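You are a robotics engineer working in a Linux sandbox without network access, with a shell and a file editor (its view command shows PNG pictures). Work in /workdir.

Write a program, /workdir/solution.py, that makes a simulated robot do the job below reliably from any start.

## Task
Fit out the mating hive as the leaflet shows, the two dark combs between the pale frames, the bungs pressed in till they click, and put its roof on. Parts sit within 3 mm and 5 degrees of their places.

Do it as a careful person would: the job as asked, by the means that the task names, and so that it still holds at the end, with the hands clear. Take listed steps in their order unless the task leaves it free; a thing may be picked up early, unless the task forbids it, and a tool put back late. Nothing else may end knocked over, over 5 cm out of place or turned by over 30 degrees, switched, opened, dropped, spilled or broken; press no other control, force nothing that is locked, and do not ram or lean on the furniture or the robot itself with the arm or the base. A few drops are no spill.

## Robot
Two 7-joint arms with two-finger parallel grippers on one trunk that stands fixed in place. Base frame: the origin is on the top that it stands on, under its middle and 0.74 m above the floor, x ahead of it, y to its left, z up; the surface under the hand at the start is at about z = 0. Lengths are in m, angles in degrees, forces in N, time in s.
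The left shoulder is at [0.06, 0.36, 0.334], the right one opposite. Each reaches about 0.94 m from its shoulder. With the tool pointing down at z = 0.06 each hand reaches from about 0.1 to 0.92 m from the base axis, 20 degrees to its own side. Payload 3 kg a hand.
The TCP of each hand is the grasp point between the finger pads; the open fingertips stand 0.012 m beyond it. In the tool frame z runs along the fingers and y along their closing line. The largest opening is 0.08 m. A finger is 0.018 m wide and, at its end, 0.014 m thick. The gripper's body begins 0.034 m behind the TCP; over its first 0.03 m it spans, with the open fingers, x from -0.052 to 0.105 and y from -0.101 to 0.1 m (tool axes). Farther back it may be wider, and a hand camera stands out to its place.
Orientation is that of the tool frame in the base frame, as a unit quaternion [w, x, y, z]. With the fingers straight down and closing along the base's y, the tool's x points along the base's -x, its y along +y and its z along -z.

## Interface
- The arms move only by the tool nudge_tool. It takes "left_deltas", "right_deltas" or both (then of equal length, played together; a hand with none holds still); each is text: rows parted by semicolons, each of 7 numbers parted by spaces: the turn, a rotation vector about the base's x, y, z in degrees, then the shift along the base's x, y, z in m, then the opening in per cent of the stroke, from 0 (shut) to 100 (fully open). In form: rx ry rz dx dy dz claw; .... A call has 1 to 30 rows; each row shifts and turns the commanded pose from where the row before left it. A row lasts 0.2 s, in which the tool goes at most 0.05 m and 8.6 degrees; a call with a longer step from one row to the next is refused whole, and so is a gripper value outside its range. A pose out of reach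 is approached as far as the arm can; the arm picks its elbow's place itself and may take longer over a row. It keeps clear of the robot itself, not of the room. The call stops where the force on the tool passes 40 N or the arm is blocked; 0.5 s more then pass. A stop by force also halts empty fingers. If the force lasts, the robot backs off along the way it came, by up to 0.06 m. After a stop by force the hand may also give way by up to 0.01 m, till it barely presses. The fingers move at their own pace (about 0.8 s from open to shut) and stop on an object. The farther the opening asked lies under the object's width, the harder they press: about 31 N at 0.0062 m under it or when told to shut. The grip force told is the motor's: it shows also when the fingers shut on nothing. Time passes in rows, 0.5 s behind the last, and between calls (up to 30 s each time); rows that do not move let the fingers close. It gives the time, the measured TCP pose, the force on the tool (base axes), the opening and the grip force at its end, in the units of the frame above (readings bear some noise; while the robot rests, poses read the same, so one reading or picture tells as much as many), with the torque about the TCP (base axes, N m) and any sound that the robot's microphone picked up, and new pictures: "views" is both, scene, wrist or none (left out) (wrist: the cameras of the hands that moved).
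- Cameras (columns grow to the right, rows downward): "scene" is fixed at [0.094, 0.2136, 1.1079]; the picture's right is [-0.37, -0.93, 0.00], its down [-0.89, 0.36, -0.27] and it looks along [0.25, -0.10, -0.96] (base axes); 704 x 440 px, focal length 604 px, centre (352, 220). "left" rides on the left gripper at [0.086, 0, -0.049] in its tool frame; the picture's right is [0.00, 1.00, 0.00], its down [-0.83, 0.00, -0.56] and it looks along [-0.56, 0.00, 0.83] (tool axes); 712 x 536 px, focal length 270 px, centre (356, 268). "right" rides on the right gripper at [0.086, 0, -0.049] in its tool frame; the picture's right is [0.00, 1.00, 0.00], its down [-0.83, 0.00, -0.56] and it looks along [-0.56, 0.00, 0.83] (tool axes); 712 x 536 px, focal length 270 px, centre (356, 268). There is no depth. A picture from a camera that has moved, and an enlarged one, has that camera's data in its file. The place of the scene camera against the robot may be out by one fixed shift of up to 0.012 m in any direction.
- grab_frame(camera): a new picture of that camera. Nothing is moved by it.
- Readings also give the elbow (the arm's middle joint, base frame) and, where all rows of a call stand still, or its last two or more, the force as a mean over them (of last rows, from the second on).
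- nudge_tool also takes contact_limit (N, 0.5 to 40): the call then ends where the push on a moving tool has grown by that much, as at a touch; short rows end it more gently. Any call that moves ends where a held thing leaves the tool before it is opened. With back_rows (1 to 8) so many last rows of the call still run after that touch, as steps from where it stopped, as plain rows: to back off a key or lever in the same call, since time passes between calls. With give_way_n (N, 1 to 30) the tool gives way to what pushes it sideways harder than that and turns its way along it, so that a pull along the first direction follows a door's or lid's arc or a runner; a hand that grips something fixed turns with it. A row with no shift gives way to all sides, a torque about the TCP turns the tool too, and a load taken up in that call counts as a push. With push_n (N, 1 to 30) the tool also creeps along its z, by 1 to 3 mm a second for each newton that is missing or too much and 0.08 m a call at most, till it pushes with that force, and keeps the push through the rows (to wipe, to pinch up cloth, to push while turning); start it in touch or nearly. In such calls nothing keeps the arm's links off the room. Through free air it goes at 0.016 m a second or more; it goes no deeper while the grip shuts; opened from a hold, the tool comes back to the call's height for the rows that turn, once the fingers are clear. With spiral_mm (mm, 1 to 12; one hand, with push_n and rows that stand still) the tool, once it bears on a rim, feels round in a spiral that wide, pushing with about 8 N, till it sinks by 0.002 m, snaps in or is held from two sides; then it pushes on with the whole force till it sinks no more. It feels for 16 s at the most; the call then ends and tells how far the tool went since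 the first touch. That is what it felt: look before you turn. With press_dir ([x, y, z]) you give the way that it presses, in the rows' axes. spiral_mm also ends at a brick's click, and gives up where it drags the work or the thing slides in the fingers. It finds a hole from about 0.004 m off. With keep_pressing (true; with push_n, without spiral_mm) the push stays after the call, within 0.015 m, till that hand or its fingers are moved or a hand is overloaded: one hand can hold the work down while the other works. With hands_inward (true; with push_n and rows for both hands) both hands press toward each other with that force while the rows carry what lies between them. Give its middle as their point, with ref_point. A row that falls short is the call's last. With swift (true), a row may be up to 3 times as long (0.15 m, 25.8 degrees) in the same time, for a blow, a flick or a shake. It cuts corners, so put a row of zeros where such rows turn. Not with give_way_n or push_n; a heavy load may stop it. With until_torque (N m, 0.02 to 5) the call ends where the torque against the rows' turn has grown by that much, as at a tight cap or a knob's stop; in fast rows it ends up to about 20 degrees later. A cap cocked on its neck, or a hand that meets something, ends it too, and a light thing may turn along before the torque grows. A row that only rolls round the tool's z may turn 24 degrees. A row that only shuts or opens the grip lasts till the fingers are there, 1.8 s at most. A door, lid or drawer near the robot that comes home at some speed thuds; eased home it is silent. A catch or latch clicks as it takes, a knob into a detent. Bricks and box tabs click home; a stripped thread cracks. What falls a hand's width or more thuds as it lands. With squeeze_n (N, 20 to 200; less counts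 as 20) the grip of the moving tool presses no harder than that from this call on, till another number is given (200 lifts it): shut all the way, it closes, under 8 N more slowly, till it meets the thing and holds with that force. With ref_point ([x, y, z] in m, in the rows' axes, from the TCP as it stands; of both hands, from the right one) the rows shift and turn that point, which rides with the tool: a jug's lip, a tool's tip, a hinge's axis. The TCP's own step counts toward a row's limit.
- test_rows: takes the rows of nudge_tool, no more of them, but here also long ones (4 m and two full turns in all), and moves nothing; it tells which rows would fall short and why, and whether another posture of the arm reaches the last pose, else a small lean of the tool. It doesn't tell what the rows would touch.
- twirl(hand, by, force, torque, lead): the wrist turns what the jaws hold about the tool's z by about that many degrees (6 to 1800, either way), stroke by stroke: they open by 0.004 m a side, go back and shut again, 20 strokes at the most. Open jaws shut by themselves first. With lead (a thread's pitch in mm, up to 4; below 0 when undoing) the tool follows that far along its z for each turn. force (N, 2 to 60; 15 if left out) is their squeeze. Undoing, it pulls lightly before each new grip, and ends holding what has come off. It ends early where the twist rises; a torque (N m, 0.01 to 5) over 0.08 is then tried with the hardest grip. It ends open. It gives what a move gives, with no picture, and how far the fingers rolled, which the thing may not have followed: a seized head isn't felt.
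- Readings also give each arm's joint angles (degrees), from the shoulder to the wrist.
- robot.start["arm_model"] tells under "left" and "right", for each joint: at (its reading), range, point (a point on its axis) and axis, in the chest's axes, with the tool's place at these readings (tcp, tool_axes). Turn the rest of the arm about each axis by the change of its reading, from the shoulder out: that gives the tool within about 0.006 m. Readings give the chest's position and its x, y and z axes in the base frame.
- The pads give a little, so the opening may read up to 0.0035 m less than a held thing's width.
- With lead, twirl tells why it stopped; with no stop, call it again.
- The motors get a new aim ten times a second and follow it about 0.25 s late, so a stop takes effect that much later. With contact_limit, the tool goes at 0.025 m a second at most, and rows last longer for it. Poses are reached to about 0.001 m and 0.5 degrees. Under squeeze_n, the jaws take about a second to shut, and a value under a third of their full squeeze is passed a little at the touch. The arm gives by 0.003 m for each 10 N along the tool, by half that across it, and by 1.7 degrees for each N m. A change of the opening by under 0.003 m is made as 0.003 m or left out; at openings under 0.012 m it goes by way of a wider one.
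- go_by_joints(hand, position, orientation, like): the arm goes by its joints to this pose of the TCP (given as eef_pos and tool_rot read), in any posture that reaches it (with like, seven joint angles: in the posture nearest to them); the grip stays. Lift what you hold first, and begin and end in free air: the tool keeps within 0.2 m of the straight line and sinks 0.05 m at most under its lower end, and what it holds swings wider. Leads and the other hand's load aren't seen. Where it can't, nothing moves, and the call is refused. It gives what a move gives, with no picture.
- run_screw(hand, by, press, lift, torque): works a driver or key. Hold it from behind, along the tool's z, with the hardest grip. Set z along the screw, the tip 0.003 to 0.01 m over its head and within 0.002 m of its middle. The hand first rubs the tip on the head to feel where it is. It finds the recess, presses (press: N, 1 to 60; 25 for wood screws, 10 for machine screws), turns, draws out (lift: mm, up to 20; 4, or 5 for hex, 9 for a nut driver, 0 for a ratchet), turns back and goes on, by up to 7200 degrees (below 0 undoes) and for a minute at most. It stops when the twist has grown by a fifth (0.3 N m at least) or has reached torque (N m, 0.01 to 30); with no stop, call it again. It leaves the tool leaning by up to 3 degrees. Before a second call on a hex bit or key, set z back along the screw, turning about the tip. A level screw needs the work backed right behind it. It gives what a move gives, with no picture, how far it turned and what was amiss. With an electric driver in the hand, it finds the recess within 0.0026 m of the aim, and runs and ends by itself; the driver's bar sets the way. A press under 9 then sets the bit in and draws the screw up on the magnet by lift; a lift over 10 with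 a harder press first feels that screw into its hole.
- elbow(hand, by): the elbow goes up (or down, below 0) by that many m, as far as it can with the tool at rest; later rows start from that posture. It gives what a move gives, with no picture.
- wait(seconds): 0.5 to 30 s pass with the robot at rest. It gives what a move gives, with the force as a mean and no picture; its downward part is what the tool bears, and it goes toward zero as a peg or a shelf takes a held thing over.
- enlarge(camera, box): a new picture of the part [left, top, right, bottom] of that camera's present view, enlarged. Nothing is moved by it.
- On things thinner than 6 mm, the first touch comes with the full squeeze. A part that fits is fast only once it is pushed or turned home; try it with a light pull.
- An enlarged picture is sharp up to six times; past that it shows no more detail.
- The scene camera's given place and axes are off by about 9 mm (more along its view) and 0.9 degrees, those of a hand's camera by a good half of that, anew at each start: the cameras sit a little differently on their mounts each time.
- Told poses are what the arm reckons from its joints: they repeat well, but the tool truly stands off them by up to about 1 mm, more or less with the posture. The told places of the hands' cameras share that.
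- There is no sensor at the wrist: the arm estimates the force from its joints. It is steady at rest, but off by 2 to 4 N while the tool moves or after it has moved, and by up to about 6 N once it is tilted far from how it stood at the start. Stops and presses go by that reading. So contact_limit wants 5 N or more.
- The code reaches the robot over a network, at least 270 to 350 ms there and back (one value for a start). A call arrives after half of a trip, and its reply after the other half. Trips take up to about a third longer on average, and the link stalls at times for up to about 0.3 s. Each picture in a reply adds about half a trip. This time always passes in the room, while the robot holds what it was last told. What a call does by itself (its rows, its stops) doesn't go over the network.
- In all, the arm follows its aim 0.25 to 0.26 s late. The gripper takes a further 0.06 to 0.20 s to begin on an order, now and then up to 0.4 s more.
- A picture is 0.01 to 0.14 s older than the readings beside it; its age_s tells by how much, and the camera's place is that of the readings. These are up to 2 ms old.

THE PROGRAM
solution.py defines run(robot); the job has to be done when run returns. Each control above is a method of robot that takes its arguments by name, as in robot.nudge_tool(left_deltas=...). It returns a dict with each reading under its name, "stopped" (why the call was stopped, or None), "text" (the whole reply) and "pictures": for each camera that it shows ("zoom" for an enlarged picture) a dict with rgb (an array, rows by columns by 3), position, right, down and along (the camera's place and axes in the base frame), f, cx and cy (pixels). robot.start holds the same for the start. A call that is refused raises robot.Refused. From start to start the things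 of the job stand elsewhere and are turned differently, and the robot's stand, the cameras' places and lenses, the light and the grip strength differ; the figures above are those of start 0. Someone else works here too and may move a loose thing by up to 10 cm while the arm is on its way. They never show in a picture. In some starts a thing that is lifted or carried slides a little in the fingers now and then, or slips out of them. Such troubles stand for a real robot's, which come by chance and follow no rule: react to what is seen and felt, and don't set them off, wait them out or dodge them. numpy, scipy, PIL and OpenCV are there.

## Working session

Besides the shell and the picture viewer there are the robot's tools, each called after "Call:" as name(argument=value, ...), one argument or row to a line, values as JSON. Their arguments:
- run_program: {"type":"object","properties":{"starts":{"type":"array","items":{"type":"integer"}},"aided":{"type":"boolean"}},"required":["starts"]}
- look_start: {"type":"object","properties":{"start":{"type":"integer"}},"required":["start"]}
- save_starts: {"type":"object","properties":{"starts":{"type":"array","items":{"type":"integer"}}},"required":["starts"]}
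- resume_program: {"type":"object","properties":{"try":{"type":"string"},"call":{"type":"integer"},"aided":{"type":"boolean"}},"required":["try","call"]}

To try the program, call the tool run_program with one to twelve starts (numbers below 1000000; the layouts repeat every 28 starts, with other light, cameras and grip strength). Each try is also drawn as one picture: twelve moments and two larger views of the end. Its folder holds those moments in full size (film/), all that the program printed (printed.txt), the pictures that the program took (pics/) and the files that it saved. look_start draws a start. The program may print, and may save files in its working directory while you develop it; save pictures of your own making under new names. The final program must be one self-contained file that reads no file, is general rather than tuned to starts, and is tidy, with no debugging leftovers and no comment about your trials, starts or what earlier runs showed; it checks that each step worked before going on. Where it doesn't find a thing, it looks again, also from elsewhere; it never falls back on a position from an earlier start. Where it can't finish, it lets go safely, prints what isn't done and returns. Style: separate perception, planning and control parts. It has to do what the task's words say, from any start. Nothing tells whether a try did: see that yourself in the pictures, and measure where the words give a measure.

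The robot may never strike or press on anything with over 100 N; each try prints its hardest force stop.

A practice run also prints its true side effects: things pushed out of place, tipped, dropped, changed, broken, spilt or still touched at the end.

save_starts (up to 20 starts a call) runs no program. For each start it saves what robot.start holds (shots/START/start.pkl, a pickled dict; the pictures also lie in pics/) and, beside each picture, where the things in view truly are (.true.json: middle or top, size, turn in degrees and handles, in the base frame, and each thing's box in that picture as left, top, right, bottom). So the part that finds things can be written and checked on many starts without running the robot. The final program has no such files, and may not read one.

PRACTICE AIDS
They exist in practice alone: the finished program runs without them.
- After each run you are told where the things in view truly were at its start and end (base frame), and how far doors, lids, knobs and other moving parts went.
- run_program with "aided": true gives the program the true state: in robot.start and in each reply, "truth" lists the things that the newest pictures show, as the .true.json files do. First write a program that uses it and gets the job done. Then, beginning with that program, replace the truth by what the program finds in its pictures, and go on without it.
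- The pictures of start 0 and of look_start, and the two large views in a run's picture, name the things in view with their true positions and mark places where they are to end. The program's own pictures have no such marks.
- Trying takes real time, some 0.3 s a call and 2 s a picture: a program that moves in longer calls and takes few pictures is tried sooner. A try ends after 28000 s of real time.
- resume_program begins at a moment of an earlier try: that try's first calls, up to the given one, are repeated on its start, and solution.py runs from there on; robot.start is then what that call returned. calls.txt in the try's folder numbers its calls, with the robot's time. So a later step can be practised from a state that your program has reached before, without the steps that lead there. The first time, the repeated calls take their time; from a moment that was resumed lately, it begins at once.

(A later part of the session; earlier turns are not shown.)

```bash
cd /workdir; cat src/g_control.py; cat dev/hook.py dev/gset.py dev/lg.sh dev/resume.sh dev/mk.sh dev/plan.py
```

```text
# =====================================================================================
# Control
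# =====================================================================================

class Link:
    """The robot's interface and its latest reply."""

    def __init__(self, robot):
        self.robot, self.reply = robot, robot.start
        self.clicks = 0

    def call(self, control, **arguments):
        try:
            reply = getattr(self.robot, control)(**arguments)
        except self.robot.Refused as refusal:
            raise Trouble(f"{control} was refused: {refusal}") from None
        self.clicks += any(sound in str(reply.get("heard")) for sound in ("click", "snap"))
        self.reply = {**self.reply, **reply}
        return self.reply


class Hand:
    """One arm with its gripper and camera."""

    STROKE = 0.08

    def __init__(self, link, name):
        self.link, self.name = link, name
        self.arm = Arm(link.reply["arm_model"][name], np.array(link.reply["chest position"]))
        self.side = np.sign(self.arm.shoulder[1])
        self.camera, self.mount = Camera(), inverse(self.tool) @ camera_pose(link.reply["pictures"][name])
        self.aim, self.opening = self.tool, self.STROKE
        self.load = self.grasp = self.origin = None  # what it holds, how, and where that lay
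        self.stroke = None  # the straight way that the tool is on

    def _reading(self, name):
        return np.array(self.link.reply[f"{self.name}_{name}"])

    @property
    def tool(self):
        pose = shift(*self._reading("eef_pos"))
        pose[:3, :3] = Rotation.from_quat(np.roll(self._reading("tool_rot"), -1)).as_matrix()
        return pose

    @property
    def joints(self):
        return self._reading("joint angles")

    @property
    def width(self):
        return float(self._reading("grip_width"))

    @property
    def force(self):
        return self._reading("force")

    @property
    def body(self):
        """The hand and what it holds, in the tool frame."""
        held = [self.load.shape.boxes.at(inverse(self.grasp.tool))] if self.load else []
        return Boxes.join([hand_boxes(self.width)] + held)

    @property
    def load_pose(self):
        return self.tool @ inverse(self.grasp.tool)

    @property
    def holds_on(self):
        return abs(self.width - self.grasp.hold.width * MM + MM) < 4 * MM

    def go(self, posture, tool=None):
        """Go to a posture by the joints."""
        tool = self.arm.tool(posture) if tool is None else tool
        reply = self.link.call("go_by_joints", hand=self.name, position=tool[:3, 3].tolist(), like=posture.tolist(),
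                               orientation=np.roll(Rotation.from_matrix(tool[:3, :3]).as_quat(), 1).tolist())
        arrived = not reply["stopped"] and gap(tool, self.tool)[0] < 0.01
        self.aim = tool if arrived else self.tool
        self.check_load()
        if not arrived:
            raise Trouble(f"the {self.name} arm didn't arrive: {reply['stopped']}")

    def play(self, poses, **options):
        """Move through poses, one a row. Returns why it stopped early, or None."""
        for first in range(0, len(poses), 30):
            way = [self.aim] + poses[first:first + 30]
            rows = [(*rotation_between(a, b), *(b - a)[:3, 3], 100 * self.opening / self.STROKE)
                    for a, b in zip(way, way[1:])]
            text = "; ".join(" ".join(f"{value:.6f}" for value in row) for row in rows)
            reply = self.link.call("nudge_tool", **{f"{self.name}_deltas": text}, views="none", **options)
            self.aim = way[-1]
            if reply["stopped"] or "out of reach" in reply["text"]:
                fine = [pose for a, b in zip(way, way[1:]) for pose in line(a, b, step=0.25 * MM)]
                self.aim = min(fine, key=lambda pose: np.linalg.norm((pose - self.tool)[:3, 3]))
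                return reply["stopped"] or "out of reach"
        return None

    def move(self, pose, step=0.03):
        """Move straight through free air."""
        reason = self.play(line(self.aim, pose, step, angle=6.0))
        self.check_load()
        if reason:
            raise Trouble(f"the {self.name} hand was stopped: {reason}")
        if gap(self.aim, self.tool)[0] > 1.5 * MM:
            self.aim = self.tool

    def feel(self, poses, force=6.0, step=0.004):
        """Move slowly through poses. Returns whether a touch ended the move."""
        way = [self.aim] + poses
        reason = self.play([pose for a, b in zip(way, way[1:]) for pose in line(a, b, step, 2.0)], contact_limit=force)
        self.check_load()
        if reason == "out of reach":
            raise Trouble(f"the {self.name} hand can't reach its aim")
        return reason is not None

    def trimmed(self, pose):
        """The aim that brings the tool to a pose, given how far it now lags its aim."""
        aim = pose.copy()
        aim[:3, :3] = self.aim[:3, :3] @ self.tool[:3, :3].T @ pose[:3, :3]
        return shift(*(self.aim - self.tool)[:3, 3]) @ aim

    def set_opening(self, opening):
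        self.opening = float(np.clip(opening, 0.0, self.STROKE))
        self.play([self.aim])

    def grip(self, thing, grasp):
        self.set_opening(0.0)
        self.grasp = grasp
        if not self.holds_on:
            self.set_opening(grasp.opening)
            raise Trouble(f"the {self.name} hand missed the {thing.name}")
        self.load, self.origin, thing.pose = thing, thing.pose, None

    def let_go(self, spare=None):
        self.set_opening(self.grasp.opening if spare is None else self.grasp.hold.width * MM + spare)
        self.load = None

    def check_load(self):
        if self.load and not self.holds_on:
            thing, self.load = self.load, None
            raise Trouble(f"the {thing.name} slipped out of the {self.name} hand")

    def look(self, other):
        """A picture by this hand's camera."""
        picture = self.link.call("grab_frame", camera=self.name)["pictures"][self.name]
        return View(picture, self.camera, self._screens(other))

    def _screens(self, other):
        """The parts of the robot that can be in this camera's way."""
        own = Boxes.join([finger_boxes(self.width).grown(MM), Boxes.of([(-33, 26, -105, 105, -125, -34)])]).at(self.tool)
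        centres = np.vstack([self.arm.spheres(self.joints)[Arm.TRUNK], other.arm.spheres(other.joints)])
        radii = np.r_[Arm.RADII[Arm.TRUNK], Arm.RADII]
        links = Boxes(centres, np.tile(np.eye(3), (len(radii), 1, 1)), np.outer(radii, np.ones(3)))
        return Boxes.join([own, links, hand_boxes(other.width).at(other.tool), Scene.POST, Scene.FEET])




# ---- development hook
import pickle as _pickle, time as _time
from PIL import Image as _Image
np.set_printoptions(precision=2, suppress=True, linewidth=200)
_LOG = open("log.txt", "w")
_COUNT = [0]
def LOG(*a):
    print(*a, file=_LOG, flush=True)
def _show(T):
    return f"{(T[:3,3]*1000).round(1)} {Rotation.from_matrix(T[:3,:3]).as_euler('xyz',degrees=True).round(2)}"
def _true_pose(t):
    n,c,yaw=t['name'],np.array(t['centre']),t['yaw']
    if n=='mating hive': return shift(c[0],c[1],0)@turn('z',yaw+90)@shift(.0175,0,0)
    if n=='entrance gate': return shift(*c)@turn('z',yaw+90)@turn('y',-t['tilt'])@shift(0.01,0,-.05)
    if n=='leaflet': return shift(c[0],c[1],0)@turn('z',yaw+90)@shift(-.0965,0,0)@turn('y',33)
    return shift(c[0],c[1],t['foot_top_z'][0])@turn('z',yaw+90)
_NAMES={'mating hive':['hive'],'frame rack':['rack'],'leaflet':['leaflet'],'entrance gate':['gate'],'queen excluder':['excluder'],'syrup feeder':['feeder'],'comb frame':['first comb','second comb'],'foundation frame':['first pale frame','second pale frame'],'crown board':['crown board'],'cork bung':['first bung','second bung'],'hive roof':['roof']}
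def _use_truth(sc,tr):
    by={t.name:t for t in sc.things}; used={}
    for t in sorted(tr,key=lambda t:t['centre'][1]):
        k=used.get(t['name'],0); used[t['name']]=k+1
        if k<len(_NAMES[t['name']]): by[_NAMES[t['name']][k]].pose=_true_pose(t)
_call = Link.call
def _logged(self, control, **k):
    _COUNT[0] += 1
    try:
        r = _call(self, control, **k)
    except Trouble as e:
        LOG(f"#{_COUNT[0]} REFUSED", e); raise
    h = k.get("hand") or k.get("camera") or ("left" if "left_deltas" in k else "right")
    if control in ("grab_frame", "enlarge"):
        LOG(f"#{_COUNT[0]} t={r['t']} {control} {h}")
    else:
        n = k.get(h + "_deltas", "").count(";") + 1
        extra = {a: b for a, b in k.items() if a not in ("hand", "position", "orientation", "like", "views", "left_deltas", "right_deltas")}
        snd = [l for l in r["text"].split("\n") if any(w in l.lower() for w in ("heard", "click", "thud", "reach", "short", "spiral", "left the", "sank", "felt"))]
        LOG(f"#{_COUNT[0]} t={r['t']} {control[:5]} {h[0]} n={n} {extra or ''} p={np.array(r[h+'_eef_pos'])*1000} F={np.array(r[h+'_force'])} M={np.array(r[h+'_torque'])} w={r[h+'_grip_width']*1000:.1f} {(r['stopped'] or '').replace('the force on the tool changed by as much as was asked','TOUCH').split('; the commanded')[0]} {[l for l in snd if l != r['stopped']] or ''}")
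    return r
Link.call = _logged
_View_init = View.__init__
def _saving(self, picture, camera, screens):
    _View_init(self, picture, camera, screens)
    self.tag = _COUNT[0]
    r = {k: v for k, v in _LINK[0].reply.items() if k not in ("pictures",)}
    _pickle.dump(dict(P=picture, reply=r, offset=camera.offset.copy(), screens=(screens.centres, screens.axes, screens.halves),
                      poses={t.name: t.pose for t in _SCENE[0].things}), open(f"v{_COUNT[0]:03d}.pkl", "wb"))
View.__init__ = _saving
_LINK, _SCENE = [None], [None]
_Link_init, _Scene_init = Link.__init__, Scene.__init__
def _li(self, robot): _Link_init(self, robot); _LINK[0] = self
def _si(self): _Scene_init(self); _SCENE[0] = self
Link.__init__, Scene.__init__ = _li, _si
import functools as _ft, builtins as _bi
def print(*a, **k):
    if "file" not in k: LOG("PRINT", *a)
    _bi.print(*a, **k)
def _rel(A, B):
    d = inverse(A) @ B
    return f"d={(d[:3,3]*1000).round(2)} r={Rotation.from_matrix(d[:3,:3]).as_rotvec(degrees=True).round(2)}"
_SHAPES = {id(v): k for k, v in list(globals().items()) if isinstance(v, Shape)}
_fit_edges, _QUIET = fit_edges, [0]
def fit_edges(shape, pose, views, screens, frame, sigma, search=True):
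    f = _fit_edges(shape, pose, views, screens, frame, sigma, search)
    if not _QUIET[0]:
        LOG(f"    fit {_SHAPES[id(shape)]} s={sigma[0]} sup={f.support:.2f} n={f.count} {_rel(pose, f.pose)} -> {_show(f.pose)}")
        _pickle.dump((_SHAPES[id(shape)], pose, f.pose, frame, sigma, (screens.centres, screens.axes, screens.halves), views[-1].camera.offset), open(f"v{views[-1].tag:03d}.fits", "ab"))
    return f
def _quiet(owner, name, after=None):
    f = getattr(owner, name) if owner else globals()[name]
    def g(*a, **k):
        _QUIET[0] += 1; t0 = _time.process_time()
        try: r = f(*a, **k)
        finally: _QUIET[0] -= 1
        if after: after(r, _time.process_time() - t0, *a)
        return r
    setattr(owner, name, g) if owner else globals().__setitem__(name, g)
_quiet(None, "calibrate", lambda r, t, cam, *a: LOG("  calib", _show(r), cam.offset * 1000))
_quiet(Search, "best", lambda r, t, s, *a: LOG(f"  best {_SHAPES[id(s.shape)]} sup={r.support:.2f} col={r.colour:.2f} n={r.count} {_show(r.pose)} {t:.1f}s"))
_quiet(Watch, "notice_changes", lambda r, t, *a: r and LOG("  changes", [x.name for x in r]))
def _plan_log(r, t, *a):
    thing, p = r
    if isinstance(p, Slide): LOG(f"PLAN slide {thing.name} {p.hand.name} cost {p.cost:.1f} {_rel(thing.pose, p.motion @ thing.pose)} {t:.1f}s")
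    else: LOG(f"PLAN {'fit' if p.final else 'relay'} {thing.name} {p.hand.name} cost {p.cost:.1f} tilt {np.degrees(np.arcsin(p.place.contact[2,0])):.0f} {'' if p.pick else 'FROM HAND'} {list(vars(p.grasp.hold).values())[:5]} {t:.1f}s")
_quiet(Planner, "next_move", _plan_log)
def _announce(name):
    f = getattr(Job, name)
    def g(*a, **k):
        LOG("STEP", name); return f(*a, **k)
    setattr(Job, name, g)
for _n in ("take", "hand_over", "insert", "press_home", "press_with_fingertips", "sits_right", "put_back", "stand_clear", "slide", "set_down", "preview_seat"):
    if hasattr(Job, _n): _announce(_n)
_do_step = Job.do_step
def _saved_step(self, part):
    _pickle.dump(dict(poses={t.name: t.pose for t in self.scene.things}, centre=self.scene.centre, fitted=[t.name for t in self.scene.fitted], call=_COUNT[0], reply={k: v for k, v in self.link.reply.items() if k != 'pictures'},
                      hands=[(h.camera.offset, h.camera.table_colour, h.mount, h.aim, h.opening) for h in self.hands]), open(f"state{len(self.scene.fitted):02d}.pkl", "wb"))
    LOG(f"==== {part.name} (after call {_COUNT[0]})")
    return _do_step(self, part)
Job.do_step = _saved_step
from data import *
import re
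def views_of(run):
    """calibrated views of a run"""
    fs=sorted(glob.glob(f'/workdir/runs/{run}/v*.pkl')); cams={h:Camera() for h in HANDS}; vs=[]
    for f in fs:
        d=pickle.load(open(f,'rb')); r=d['reply']
        h=min(HANDS,key=lambda h:np.linalg.norm(np.array(r[h+'_eef_pos'])-d['P']['position']))
        v=View(d['P'],cams[h],Boxes(*d['screens'])); v.d=d; v.f=f; v.h=h; vs.append(v)
    for h in HANDS:
        own=[v for v in vs if v.h==h]
        if own[-1].d['offset'].any(): cams[h].offset=own[-1].d['offset']
        else: cams[h].offset=np.zeros(6); calibrate(cams[h],own[:5],full_scene(start_of(vs[0].f)%28).hive.pose)
    return vs
RUNS=['015_start9']+[f'016_start{s}' for s in (0,1,12,14,16,23,24)]+['017_start3','019_start28','019_start29','019_start33','019_start44']
if __name__=='__main__':
    rows=[]; crops=[]
    for run in RUNS:
        vs=views_of(run); sc=full_scene(start_of(vs[0].f)%28); g=sc.gate
        for v in vs:
            n=int(re.findall(r'v(\d+)',v.f)[-1])
            if run in('017_start3','019_start33') and n>28 or n>50: continue
            if run=='019_start44' and n>31: sc.feeder.pose=shift(.6,.602,0)
            rest=GATE.resting(g.pose); pts=apply(g.pose,rest.points[rest.materials=='metal']); px=v.project(pts)
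            ok=v.within(px)&~Boxes.join([sc.screens([g]),v.screens]).hide(v.eye,pts)
            if ok.mean()<.8: continue
            c=sample(v.colours,px[ok]); rows.append(c)
            m=v.project(g.middle[None])[0]; r=int(0.075*v.focal/np.linalg.norm(g.middle-v.eye))
            im=cv2.getRectSubPix(v.d['P']['rgb'],(2*r,2*r),tuple(map(float,m))); im=cv2.resize(im,(110,110))[...,::-1].copy()
            cv2.putText(im,f"{run[-2:]}/{n}",(2,10),0,.35,(0,255,255)); cv2.putText(im,' '.join(f'{x:.2f}'.replace('0.','.') for x in np.median(c,0)),(2,105),0,.35,(0,255,255)); crops.append(im)
    c=np.vstack(rows); print(len(crops),np.percentile(c,[1,5,25,50,75,95,99],axis=0).round(2))
    grid(crops,13,'/tmp/m.jpg')
#!/bin/sh
# compact log
sed -E "s/ +/ /g; s/\[ /[/g; s/ \]/]/g; s/'contact_limit'/cl/; s/ M=\[[^]]*\]//; s/ -> .*//; s/t=[0-9.]+ //" "$1" | grep -v grab_frame
#!/bin/sh
# usage: resume.sh RUN NN [extra.py] -> solution.py that goes on from state NN of a run; prints the call to resume from
cd /workdir
cat > /tmp/probe_resume.py <<EOP

_RUN, _STATE = "/workdir/runs/$1", "$2"
def resumed_job(robot):
    import glob
    st = _pickle.load(open(f"{_RUN}/state{_STATE}.pkl", "rb"))
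    last = st.get("reply") or _pickle.load(open(f"{_RUN}/v{st['call']:03d}.pkl", "rb"))["reply"]
    class R:
        Refused = robot.Refused
        start = {**last, **{k: v for k, v in robot.start.items() if k != "pictures"}, "pictures": {h: dict(position=[0,0,0], right=[1,0,0], down=[0,1,0], along=[0,0,1]) for h in HANDS}}
        def __getattr__(self, n): return getattr(robot, n)
    job = Job(R())
    _COUNT[0] = st["call"]
    by = {t.name: t for t in job.scene.things}
    for n, p in st["poses"].items(): by[n].pose = p
    job.scene.centre, job.scene.fitted = st["centre"], [by[n] for n in st["fitted"]]
    for h, (off, col, mount, aim, opening) in zip(job.hands, st["hands"]):
        h.camera.offset, h.camera.table_colour, h.mount, h.aim, h.opening = off, col, mount, aim, opening
    job.survey = lambda: None
    return job
def run(robot):
    resumed_job(robot).run()
EOP
cat /tmp/probe_resume.py $3 > /tmp/probe_all.py
sh dev/mk.sh /tmp/probe_all.py
python3 -c "import pickle;print('call',pickle.load(open('runs/$1/state$2.pkl','rb'))['call'])"
#!/bin/sh
# usage: mk.sh [probe.py]  -> solution.py with the development hook
cd /workdir; cat src/*.py > dev/sol.py; cat src/*.py dev/hook.py $1 > solution.py; python3 -m py_compile solution.py
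import sys; sys.path.insert(0,'/workdir/dev')
from dv import *
START=pickle.load(open('/workdir/shots/0/start.pkl','rb'))
def truth_of(s):
    T={}
    for c in ['scene','left','right']:
        for t in json.load(open(f'/workdir/shots/{s%28}/pics/000_{c}.true.json'))['things']: T[(t['name'],tuple(t['centre']))]=t
    return list(T.values())
def true_pose(t):
    n,c,yaw=t['name'],np.array(t['centre']),t['yaw']
    if n=='mating hive': return shift(c[0],c[1],0)@turn('z',yaw+90)@shift(.0175,0,0)
    if n=='entrance gate': return shift(*c)@turn('z',yaw+90)@turn('y',-t['tilt'] if t['tilt']<85 else 90)@shift(0.01,0,-.05)
    if n=='leaflet': return shift(c[0],c[1],0)@turn('z',yaw+90)@shift(-.0965,0,0)@turn('y',33)
    return shift(c[0],c[1],t['foot_top_z'][0])@turn('z',yaw+90)
NAMES={'mating hive':['hive'],'frame rack':['rack'],'leaflet':['leaflet'],'entrance gate':['gate'],'queen excluder':['excluder'],'syrup feeder':['feeder'],'comb frame':['first comb','second comb'],'foundation frame':['first pale frame','second pale frame'],'crown board':['crown board'],'cork bung':['first bung','second bung'],'hive roof':['roof']}
def true_scene(tr):
    sc=Scene(); by={t.name:t for t in sc.things}; used={}
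    for t in sorted(tr,key=lambda t:t['centre'][1]):
        k=used.get(t['name'],0); used[t['name']]=k+1
        if k<len(NAMES[t['name']]): by[NAMES[t['name']][k]].pose=true_pose(t)
    if sc.hive.pose is not None: sc.centre=sc.hive.pose[:3,3]
    return sc
class FakeHand:
    def __init__(s,name):
        s.name=name; s.arm=Arm(START['arm_model'][name],np.array(START['chest position'])); s.joints=np.array(START[name+'_joint angles']); s.side=np.sign(s.arm.shoulder[1]); s.width=.08; s.load=None; s.body=hand_boxes(.08); s.mount=inverse(toolpose(START,name))@camera_pose(START['pictures'][name])
def tilt_of(T): return np.degrees(np.arcsin(T[2,0]))
def full_scene(s):
    tr=truth_of(s)
    if s==5: tr.append(dict(name='mating hive',centre=[.258,-0.1,.069],yaw=-90))
    if s==14: tr.append(dict(name='entrance gate',centre=[.158,.175,.004],yaw=-45,tilt=76))
    return true_scene(tr)
def desc(t): return f"{t.hand.name[0]} {t.cost:.1f} t{round(tilt_of(t.pick.contact))}"+(f" m{t.meeting.arrive.cost+t.meeting.leave.cost:.1f}" if t.meeting else '')
import signal
class Slow(Exception): pass
def _alarm(*a): raise Slow()
def play(sc,limit=40,verbose=4):
    hands=[FakeHand(h) for h in HANDS]; P=Planner(sc,hands); out=[]; signal.signal(signal.SIGALRM,_alarm)
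    for p in sc.parts:
        n=p.name.split()[-1][:4]
        for k in range(4 if p.pose is not None else 0):
            t0=time.time(); signal.alarm(limit); keep=[(t,t.pose) for t in sc.things]
            try: thing,t=P.next_move(p)
            except (Slow,Trouble) as e:
                for x,q in keep: x.pose=q
                out.append(f"{n} FAIL({type(e).__name__} {time.time()-t0:.0f}s)"); break
            finally: signal.alarm(0)
            dt=f" [{time.time()-t0:.0f}s]" if time.time()-t0>6 else ""
            if isinstance(t,Slide): out.append(f"{n}: slide {thing.name} {t.hand.name[0]} {t.cost:.1f} {((t.motion@thing.pose-thing.pose)[:2,3]*1e3).round()} {heading(t.motion[:,0]):.0f}{dt}"); thing.pose=t.motion@thing.pose
            elif not t.final: out.append(f"{n}: relay {thing.name} {desc(t)} {t.target[:2,3].round(2)}{dt}"); thing.pose=t.target
            else:
                if t.cost>verbose or k or dt or p.shape is GATE: out.append(n+' '+desc(t)+dt)
                break
        p.pose=sc.seats(p)[0]; sc.fitted.append(p)
    return ' | '.join(out)
def one(s):
    t0=time.time(); r=play(full_scene(s)); return f"{s} {time.time()-t0:.0f}s {r}"
if __name__=='__main__':
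    from multiprocessing import Pool
    for r in Pool(2).imap(one,list(map(int,sys.argv[1:])) or range(28)): print(r,flush=True)
```

```bash
cd /workdir; cat src/h_job.py
```

```text
class Job:
    """Carries out the leaflet's steps and checks each of them."""

    # Where to aim (mm from the measured seat) after each time that a part has caught on an edge.
    OFFSETS = ((0, 0), (0, 0.8), (0, -0.8), (1, 0), (-1, 0), (0, 1.6), (0, -1.6), (2, 0), (-2, 0), (0, 0))

    def __init__(self, robot):
        self.link, self.scene = Link(robot), Scene()
        self.hands = [Hand(self.link, name) for name in HANDS]
        self.planner, self.watch = Planner(self.scene, self.hands), Watch(self.scene)

    # ----- getting about

    def travel(self, hand, posture, tool=None):
        if tool is not None or np.abs(hand.joints - posture).max() > 5:
            *vias, last = self.planner.route(hand, posture)
            for via in vias:
                hand.go(via)
            hand.go(last, tool)

    def make_way(self, hand, rest=None):
        """Send the other arm to its rest."""
        other = self.planner.other(hand)
        rest = self.planner.rest(other) if rest is None else rest
        try:
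            self.travel(other, rest)
        except Trouble:
            self.travel(hand, self.planner.rest(hand))
            self.travel(other, rest)

    def approach(self, hand, stroke):
        self.make_way(hand, stroke.rest)
        self.travel(hand, stroke.path[-1], stroke.entry)
        hand.stroke = stroke

    def withdraw(self, hand):
        """Leave the present stroke the way the tool came, gently at first."""
        if hand.stroke:
            stroke, hand.stroke = hand.stroke, None
            way = unit((stroke.entry - stroke.contact)[:3, 3])
            length = way @ (stroke.entry - hand.aim)[:3, 3]
            hand.move(shift(*way * min(length, 0.03)) @ hand.aim, step=0.008)
            hand.move(shift(*way * (way @ (stroke.entry - hand.aim)[:3, 3])) @ hand.aim)

    # ----- looking

    def look(self, hand):
        return hand.look(self.planner.other(hand))

    def look_at(self, hand, target, yaws=range(0, 360, 45), pitches=(0,), distances=(0.45,)):
        """A list with a picture of a point, empty if the arm can't get there."""
        try:
            self.travel(hand, *self.planner.viewpoint(hand, target, yaws, pitches, distances))
        except Trouble:
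            return []
        return [self.look(hand)]

    def survey(self):
        """Find the hive, align both cameras on it, and find all other things."""
        views = []
        for x, y in ((0.34, 0.33), (0.45, 0.2), (0.4, 0.45)):
            for hand in self.hands:
                views += self.look_at(hand, (x, y * hand.side, 0), (0,), distances=(0.58,))
            self.watch.first_sight_of_hive(views[-2:])
            if self.scene.hive.pose is not None:
                break
        else:
            raise Trouble("the hive is nowhere to be seen")
        for hand in self.hands:
            self.make_way(hand)
            middle = apply(self.scene.hive.pose, [0, 0, 0.08])
            toward = heading(middle - hand.arm.shoulder)
            for swing, pitches in ((-70, (15, 25, 5)), (0, (30, 40, 20)), (70, (20, 10, 30))):
                yaws = toward + swing * hand.side + np.array([0, -20, 20])
                views += self.look_at(hand, middle, yaws, pitches, (0.34, 0.42, 0.5))
            views += self.look_at(hand, middle + [0.22, 0.15 * hand.side, -0.08])
            own = [view for view in views if view.camera is hand.camera]
            self.scene.hive.pose = calibrate(hand.camera, own, self.scene.hive.pose)
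        for thing in self.missing():
            self.watch.find(thing, views)

    def missing(self):
        return [thing for thing in self.scene.things
                if thing.pose is None and thing not in [hand.load for hand in self.hands]]

    def look_for_missing(self):
        """Look at the table from more places until every thing is found."""
        views = []
        for x, y in ((0.15, 0.2), (0.15, -0.2), (-0.05, 0.35), (-0.05, -0.35), (0.2, 0.45), (0.2, -0.45), (0.25, 0)):
            if not self.missing():
                return
            target = shift(x, y)[:3, 3] + self.scene.centre
            hand = min(self.hands, key=lambda hand: np.linalg.norm(hand.arm.shoulder - target) + bool(hand.load))
            self.make_way(hand)
            views += self.look_at(hand, target, pitches=(0, 15), distances=(0.45, 0.55))
            for thing in self.missing() if views else ():
                self.watch.find(thing, views)

    def close_in(self, hand, thing, offset):
        """Bring the tool down to just over its place on a thing, watching for changes on the way."""
        planned = thing.pose
        for height in (None, 0.045):
            if height:
                hand.move(raised(thing.pose @ offset, height))
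            view = self.look(hand)
            seen = self.watch.follow(thing, view)
            others = self.watch.notice_changes(view, [thing]) if not height else []
            if others or not seen or np.max(gap(planned, thing.pose) / np.array([0.008, 6])) > 1:
                raise Trouble(f"the {(others or [thing])[0].name} is not where it was")
        return thing.pose @ offset

    def measure_load(self, hand, view):
        pose = self.watch.free_pose(hand.load.shape, hand.load_pose, view, hand.tool, Watch.HELD)
        if pose is None:
            raise Trouble(f"the {hand.load.name} can't be made out in the {hand.name} hand")
        hand.grasp = replace(hand.grasp, tool=inverse(pose) @ hand.tool)

    # ----- moving things

    def take(self, thing, plan):
        hand = plan.hand
        hand.set_opening(plan.grasp.opening)
        self.approach(hand, plan.pick)
        contact = self.close_in(hand, thing, plan.grasp.tool)
        if hand.feel([hand.trimmed(raised(contact, 0.035)), hand.trimmed(contact)]):
            if gap(hand.tool, contact)[0] > 3 * MM:
                raise Trouble(f"the {hand.name} hand met something on the way to the {thing.name}")
            hand.move(raised(hand.tool, 0.5 * MM))
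        hand.grip(thing, replace(plan.grasp, tool=inverse(thing.pose) @ hand.tool))
        self.withdraw(hand)

    def hand_over(self, plan):
        giver, taker, meeting = plan.hand, self.planner.other(plan.hand), plan.meeting
        thing = giver.load
        taker.set_opening(meeting.grasp.opening)
        self.make_way(giver)
        self.travel(giver, meeting.arrive.rest, meeting.leave.contact)
        self.measure_load(giver, self.look(giver))
        self.travel(taker, meeting.arrive.path[-1], meeting.arrive.entry)
        taker.stroke, pose = meeting.arrive, giver.load_pose
        for standoff in (0.06, 0.03):
            taker.move(pose @ meeting.grasp.tool @ shift(z=-standoff))
            frame = upright_frame(thing.shape, pose)
            pose = self.watch.free_pose(thing.shape, pose, self.look(taker), frame, [(2, 2, 2, 1, 1, 1), Watch.LOOSE[0]])
            if pose is None:
                raise Trouble(f"the {taker.name} hand can't make out the {thing.name}")
        contact = taker.trimmed(pose @ meeting.grasp.tool)
        if taker.feel([contact @ shift(z=-0.025), contact]):
            raise Trouble(f"the {taker.name} hand met something on the way to the {thing.name}")
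        taker.grip(thing, replace(meeting.grasp, tool=inverse(pose) @ taker.tool))
        giver.stroke, taker.stroke = meeting.leave, None
        giver.let_go()
        self.withdraw(giver)
        return taker

    def set_down(self, hand, stroke, target):
        """Stand the held thing on the table."""
        thing = hand.load
        self.approach(hand, stroke)
        self.measure_load(hand, self.look(hand))
        goal = target @ hand.grasp.tool
        hand.move(raised(goal, (stroke.entry - stroke.contact)[2, 3]))
        hand.feel([raised(goal, 0.015)], step=0.01) or hand.feel([raised(goal, -3 * MM)], step=0.002)
        thing.pose = hand.load_pose
        hand.let_go()
        self.withdraw(hand)
        self.watch.follow(thing, self.look(hand))

    def slide(self, thing, plan):
        hand, start = plan.hand, thing.pose
        hand.set_opening(0.06)
        self.approach(hand, plan.stroke)
        contact = self.close_in(hand, thing, inverse(start) @ plan.stroke.contact)
        hand.set_opening(0.0)
        touched = hand.feel([raised(contact, 0.01)]) or hand.feel([raised(contact, -6 * MM)], 5.0, 0.002)
        if not touched or gap(hand.tool, contact)[0] > 6 * MM:
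            raise Trouble(f"the {hand.name} hand didn't land on the {thing.name}")
        reason = hand.play([hand.aim] * 3 + line(hand.aim, plan.motion @ hand.aim, 0.004, 2.0), push_n=6)
        thing.pose = hand.tool @ inverse(contact) @ thing.pose
        hand.move(raised(hand.aim, 0.02))
        self.withdraw(hand)
        hand.set_opening(0.06)
        if not self.watch.follow(thing, self.look(hand)) or reason:
            raise Trouble(f"sliding the {thing.name} didn't work")

    # ----- fitting

    def seat_in_view(self, part, seat, view, screens):
        """Where a view shows a seat, which is given by the scene; a bung's is in the crown board."""
        base = self.scene.crown if part.shape is BUNG else self.scene.hive
        pose = self.watch.steady_pose(base, view, screens)
        if pose is None:
            self.watch.notice_changes(view)
            raise Trouble(f"the {base.name} isn't seen where it was")
        nominal = self.scene.hive.pose @ base.seat if part.shape is BUNG else base.pose
        return min((pose @ turn("z", angle) @ inverse(nominal) @ seat for angle in (0, 180)),
                   key=lambda option: gap(option, seat)[0] + gap(option, seat)[1])

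    def preview_seat(self, part, plan):
        """Measure a seat with the empty hand, for a part that will hide it."""
        plan.hand.set_opening(Hand.STROKE)
        self.approach(plan.hand, plan.place)
        plan.hand.stroke = None
        return self.seat_in_view(part, plan.target, self.look(plan.hand), Boxes.of([]))

    def line_up(self, hand, seat, measured):
        """The aim that puts the held part on its seat, from a new picture."""
        part, view = hand.load, self.look(hand)
        self.measure_load(hand, view)
        if measured is None:
            measured = self.seat_in_view(part, seat, view, part.shape.bulk.at(hand.load_pose))
        return hand.trimmed(measured @ hand.grasp.tool)

    def insert(self, hand, stroke, seat, measured):
        """Lower the held part onto its seat, lining it up before each narrow place and after each snag."""
        part, stops = hand.load, [stop * MM for stop in hand.load.stops]
        self.approach(hand, stroke)
        goal = self.line_up(hand, seat, measured)
        hand.move(raised(goal, max((hand.aim - goal)[2, 3], stops[0])))
        hand.move(raised(goal, stops[0]), step=0.015)
        height, snags, offset = stops[0], list(self.OFFSETS), np.eye(4)
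        while snags:
            goal, drop = offset @ self.line_up(hand, seat, measured), release_height(part, hand.grasp)
            onward = max([stop for stop in stops if stop < height] + [drop or -2 * MM])
            first = max(height - 0.022, onward)
            touched = (hand.feel([raised(goal, height), raised(goal, first)], 8.0, 0.002)
                       or first > onward and hand.feel([raised(goal, onward)], 8.0))
            left = (hand.tool - goal)[2, 3]
            if left < drop + (4 if part.shape is BUNG else 2.2) * MM:
                return
            height = onward
            if touched or onward not in stops:
                height = min(stop for stop in stops + [max(left + 0.006, stops[0])] if stop > left)
                offset = shift(*seat[:3, :2] @ snags.pop(0) * MM)
            hand.move(raised(hand.aim, height - (hand.aim - goal)[2, 3]), step=0.008)
        raise Trouble(f"the {part.name} doesn't go in")

    def press_home(self, hand, clicks):
        """Push down, harder each time, until a new click is heard. Returns whether it is."""
        for force in (24.0, 38.0):
            if self.link.clicks == clicks:
                hand.feel([raised(hand.tool, -(5 + 0.35 * force) * MM)], force, 1.5 * MM)
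        return self.link.clicks > clicks

    def press_with_fingertips(self, hand, bung, clicks):
        """Press on a bung that stands in its hole."""
        top = apply(bung.pose, bung.shape.middle * 2)
        hand.move(shift(*top - hand.aim[:3, 3] + [0, 0, 0.03]) @ hand.aim)
        hand.set_opening(0.0)
        hand.feel([raised(hand.aim, -0.022)])
        if not self.press_home(hand, clicks):
            raise Trouble(f"the {bung.name} doesn't click")

    def shake_down(self, hand, seat):
        """Nudge a frame to and fro between the opened fingers, in case it has landed beside its notches."""
        ways = [shift(*seat[:3, 1] * across * MM) @ hand.aim for across in (-1.5, 1.5, -2.3, 2.3, 0)]
        hand.play([pose for pose in ways for _ in range(2)])

    def sits_right(self, hand, part, seat, measured):
        """Measure a part that has been let go, and compare that with its seat."""
        view = self.look(hand)
        seat = self.seat_in_view(part, seat, view, Boxes.of([])) if part.shape is not ROOF else measured
        pose = self.watch.free_pose(part.shape, part.pose, view, upright_frame(part.shape, part.pose),
                                    [(1.5, 1.5, 1.5, 1, 1, 1), *Watch.LOOSE], [part])
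        if pose is None:
            return None
        part.pose = pose
        return bool(np.linalg.norm(part.middle - apply(seat, part.shape.middle)) < 3 * MM and gap(seat, pose)[1] < 5)

    def fit(self, part, plan):
        measured = self.preview_seat(part, plan) if part.shape in (CROWN, ROOF) else None
        if plan.pick:
            self.take(part, plan)
        hand, clicks = self.hand_over(plan) if plan.meeting else plan.hand, self.link.clicks
        self.insert(hand, plan.place, plan.target, measured)
        pressed = part.shape is not BUNG or self.press_home(hand, clicks)
        drop = release_height(part, hand.grasp)
        part.pose = raised(hand.load_pose, -drop)
        hand.let_go(2.5 * MM)
        if drop:
            self.shake_down(hand, plan.target)
        if not pressed:
            self.press_with_fingertips(hand, part, clicks)
        self.withdraw(hand)
        hand.set_opening(Hand.STROKE)
        verdict = self.sits_right(hand, part, plan.target, measured)
        if not verdict:
            self.travel(hand, *self.planner.viewpoint(hand, part.middle, range(0, 360, 45), (0, 15), (0.28, 0.35)))
            verdict = self.sits_right(hand, part, plan.target, measured)
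        if not verdict:
            part.pose = None if verdict is None else part.pose
            raise Trouble(f"the {part.name} doesn't sit right")
        self.scene.fitted.append(part)

    # ----- the job

    def put_back(self, hand):
        """Set the held thing down where it lay."""
        stroke, target = self.planner.place(hand, hand.load, hand.grasp, [hand.origin])
        if stroke is None:
            raise Trouble(f"there is no way to put the {hand.load.name} back")
        self.set_down(hand, stroke, target)

    def do_step(self, part):
        """Fit one part, planning anew after each trouble."""
        tries_in_hand = 0
        for _ in range(12):
            try:
                for hand in self.hands:
                    self.withdraw(hand)
                holder = next((hand for hand in self.hands if hand.load), None)
                tries_in_hand = tries_in_hand + 1 if holder else 0
                if holder and holder.origin is not None and (holder.load is not part or part.shape in (CROWN, ROOF)
                                                             or tries_in_hand > 3):
                    self.put_back(holder)
                self.look_for_missing()
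                if part in self.missing():
                    raise Trouble(f"the {part.name} isn't found")
                thing, plan = self.planner.next_move(part)
                if isinstance(plan, Slide):
                    self.slide(thing, plan)
                elif plan.final:
                    return self.fit(part, plan)
                else:
                    self.take(thing, plan)
                    self.set_down(plan.hand, plan.place, plan.target)
            except Trouble as trouble:
                print(f"{part.name}: {trouble}")
        raise Trouble(f"the {part.name} could not be fitted")

    def stand_clear(self):
        """Empty both hands and take them to their rests."""
        for action, hand in itertools.product((self.withdraw, self.put_back, self.make_way), self.hands):
            try:
                if action != self.put_back or hand.load and hand.origin is not None:
                    action(hand)
            except Trouble as trouble:
                print(f"{hand.name} hand: {trouble}")

    def run(self):
        try:
            self.survey()
            for part in self.scene.parts:
                if part not in self.scene.fitted:
                    self.do_step(part)
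        except Trouble as trouble:
            print(f"Stopped: {trouble}.")
        if self.scene.centre is not None:
            self.stand_clear()
        undone = [part.name for part in self.scene.parts if part not in self.scene.fitted]
        print(f"Not done: {', '.join(undone)}." if undone else "The hive is fitted out.")


def run(robot):
    Job(robot).run()
```

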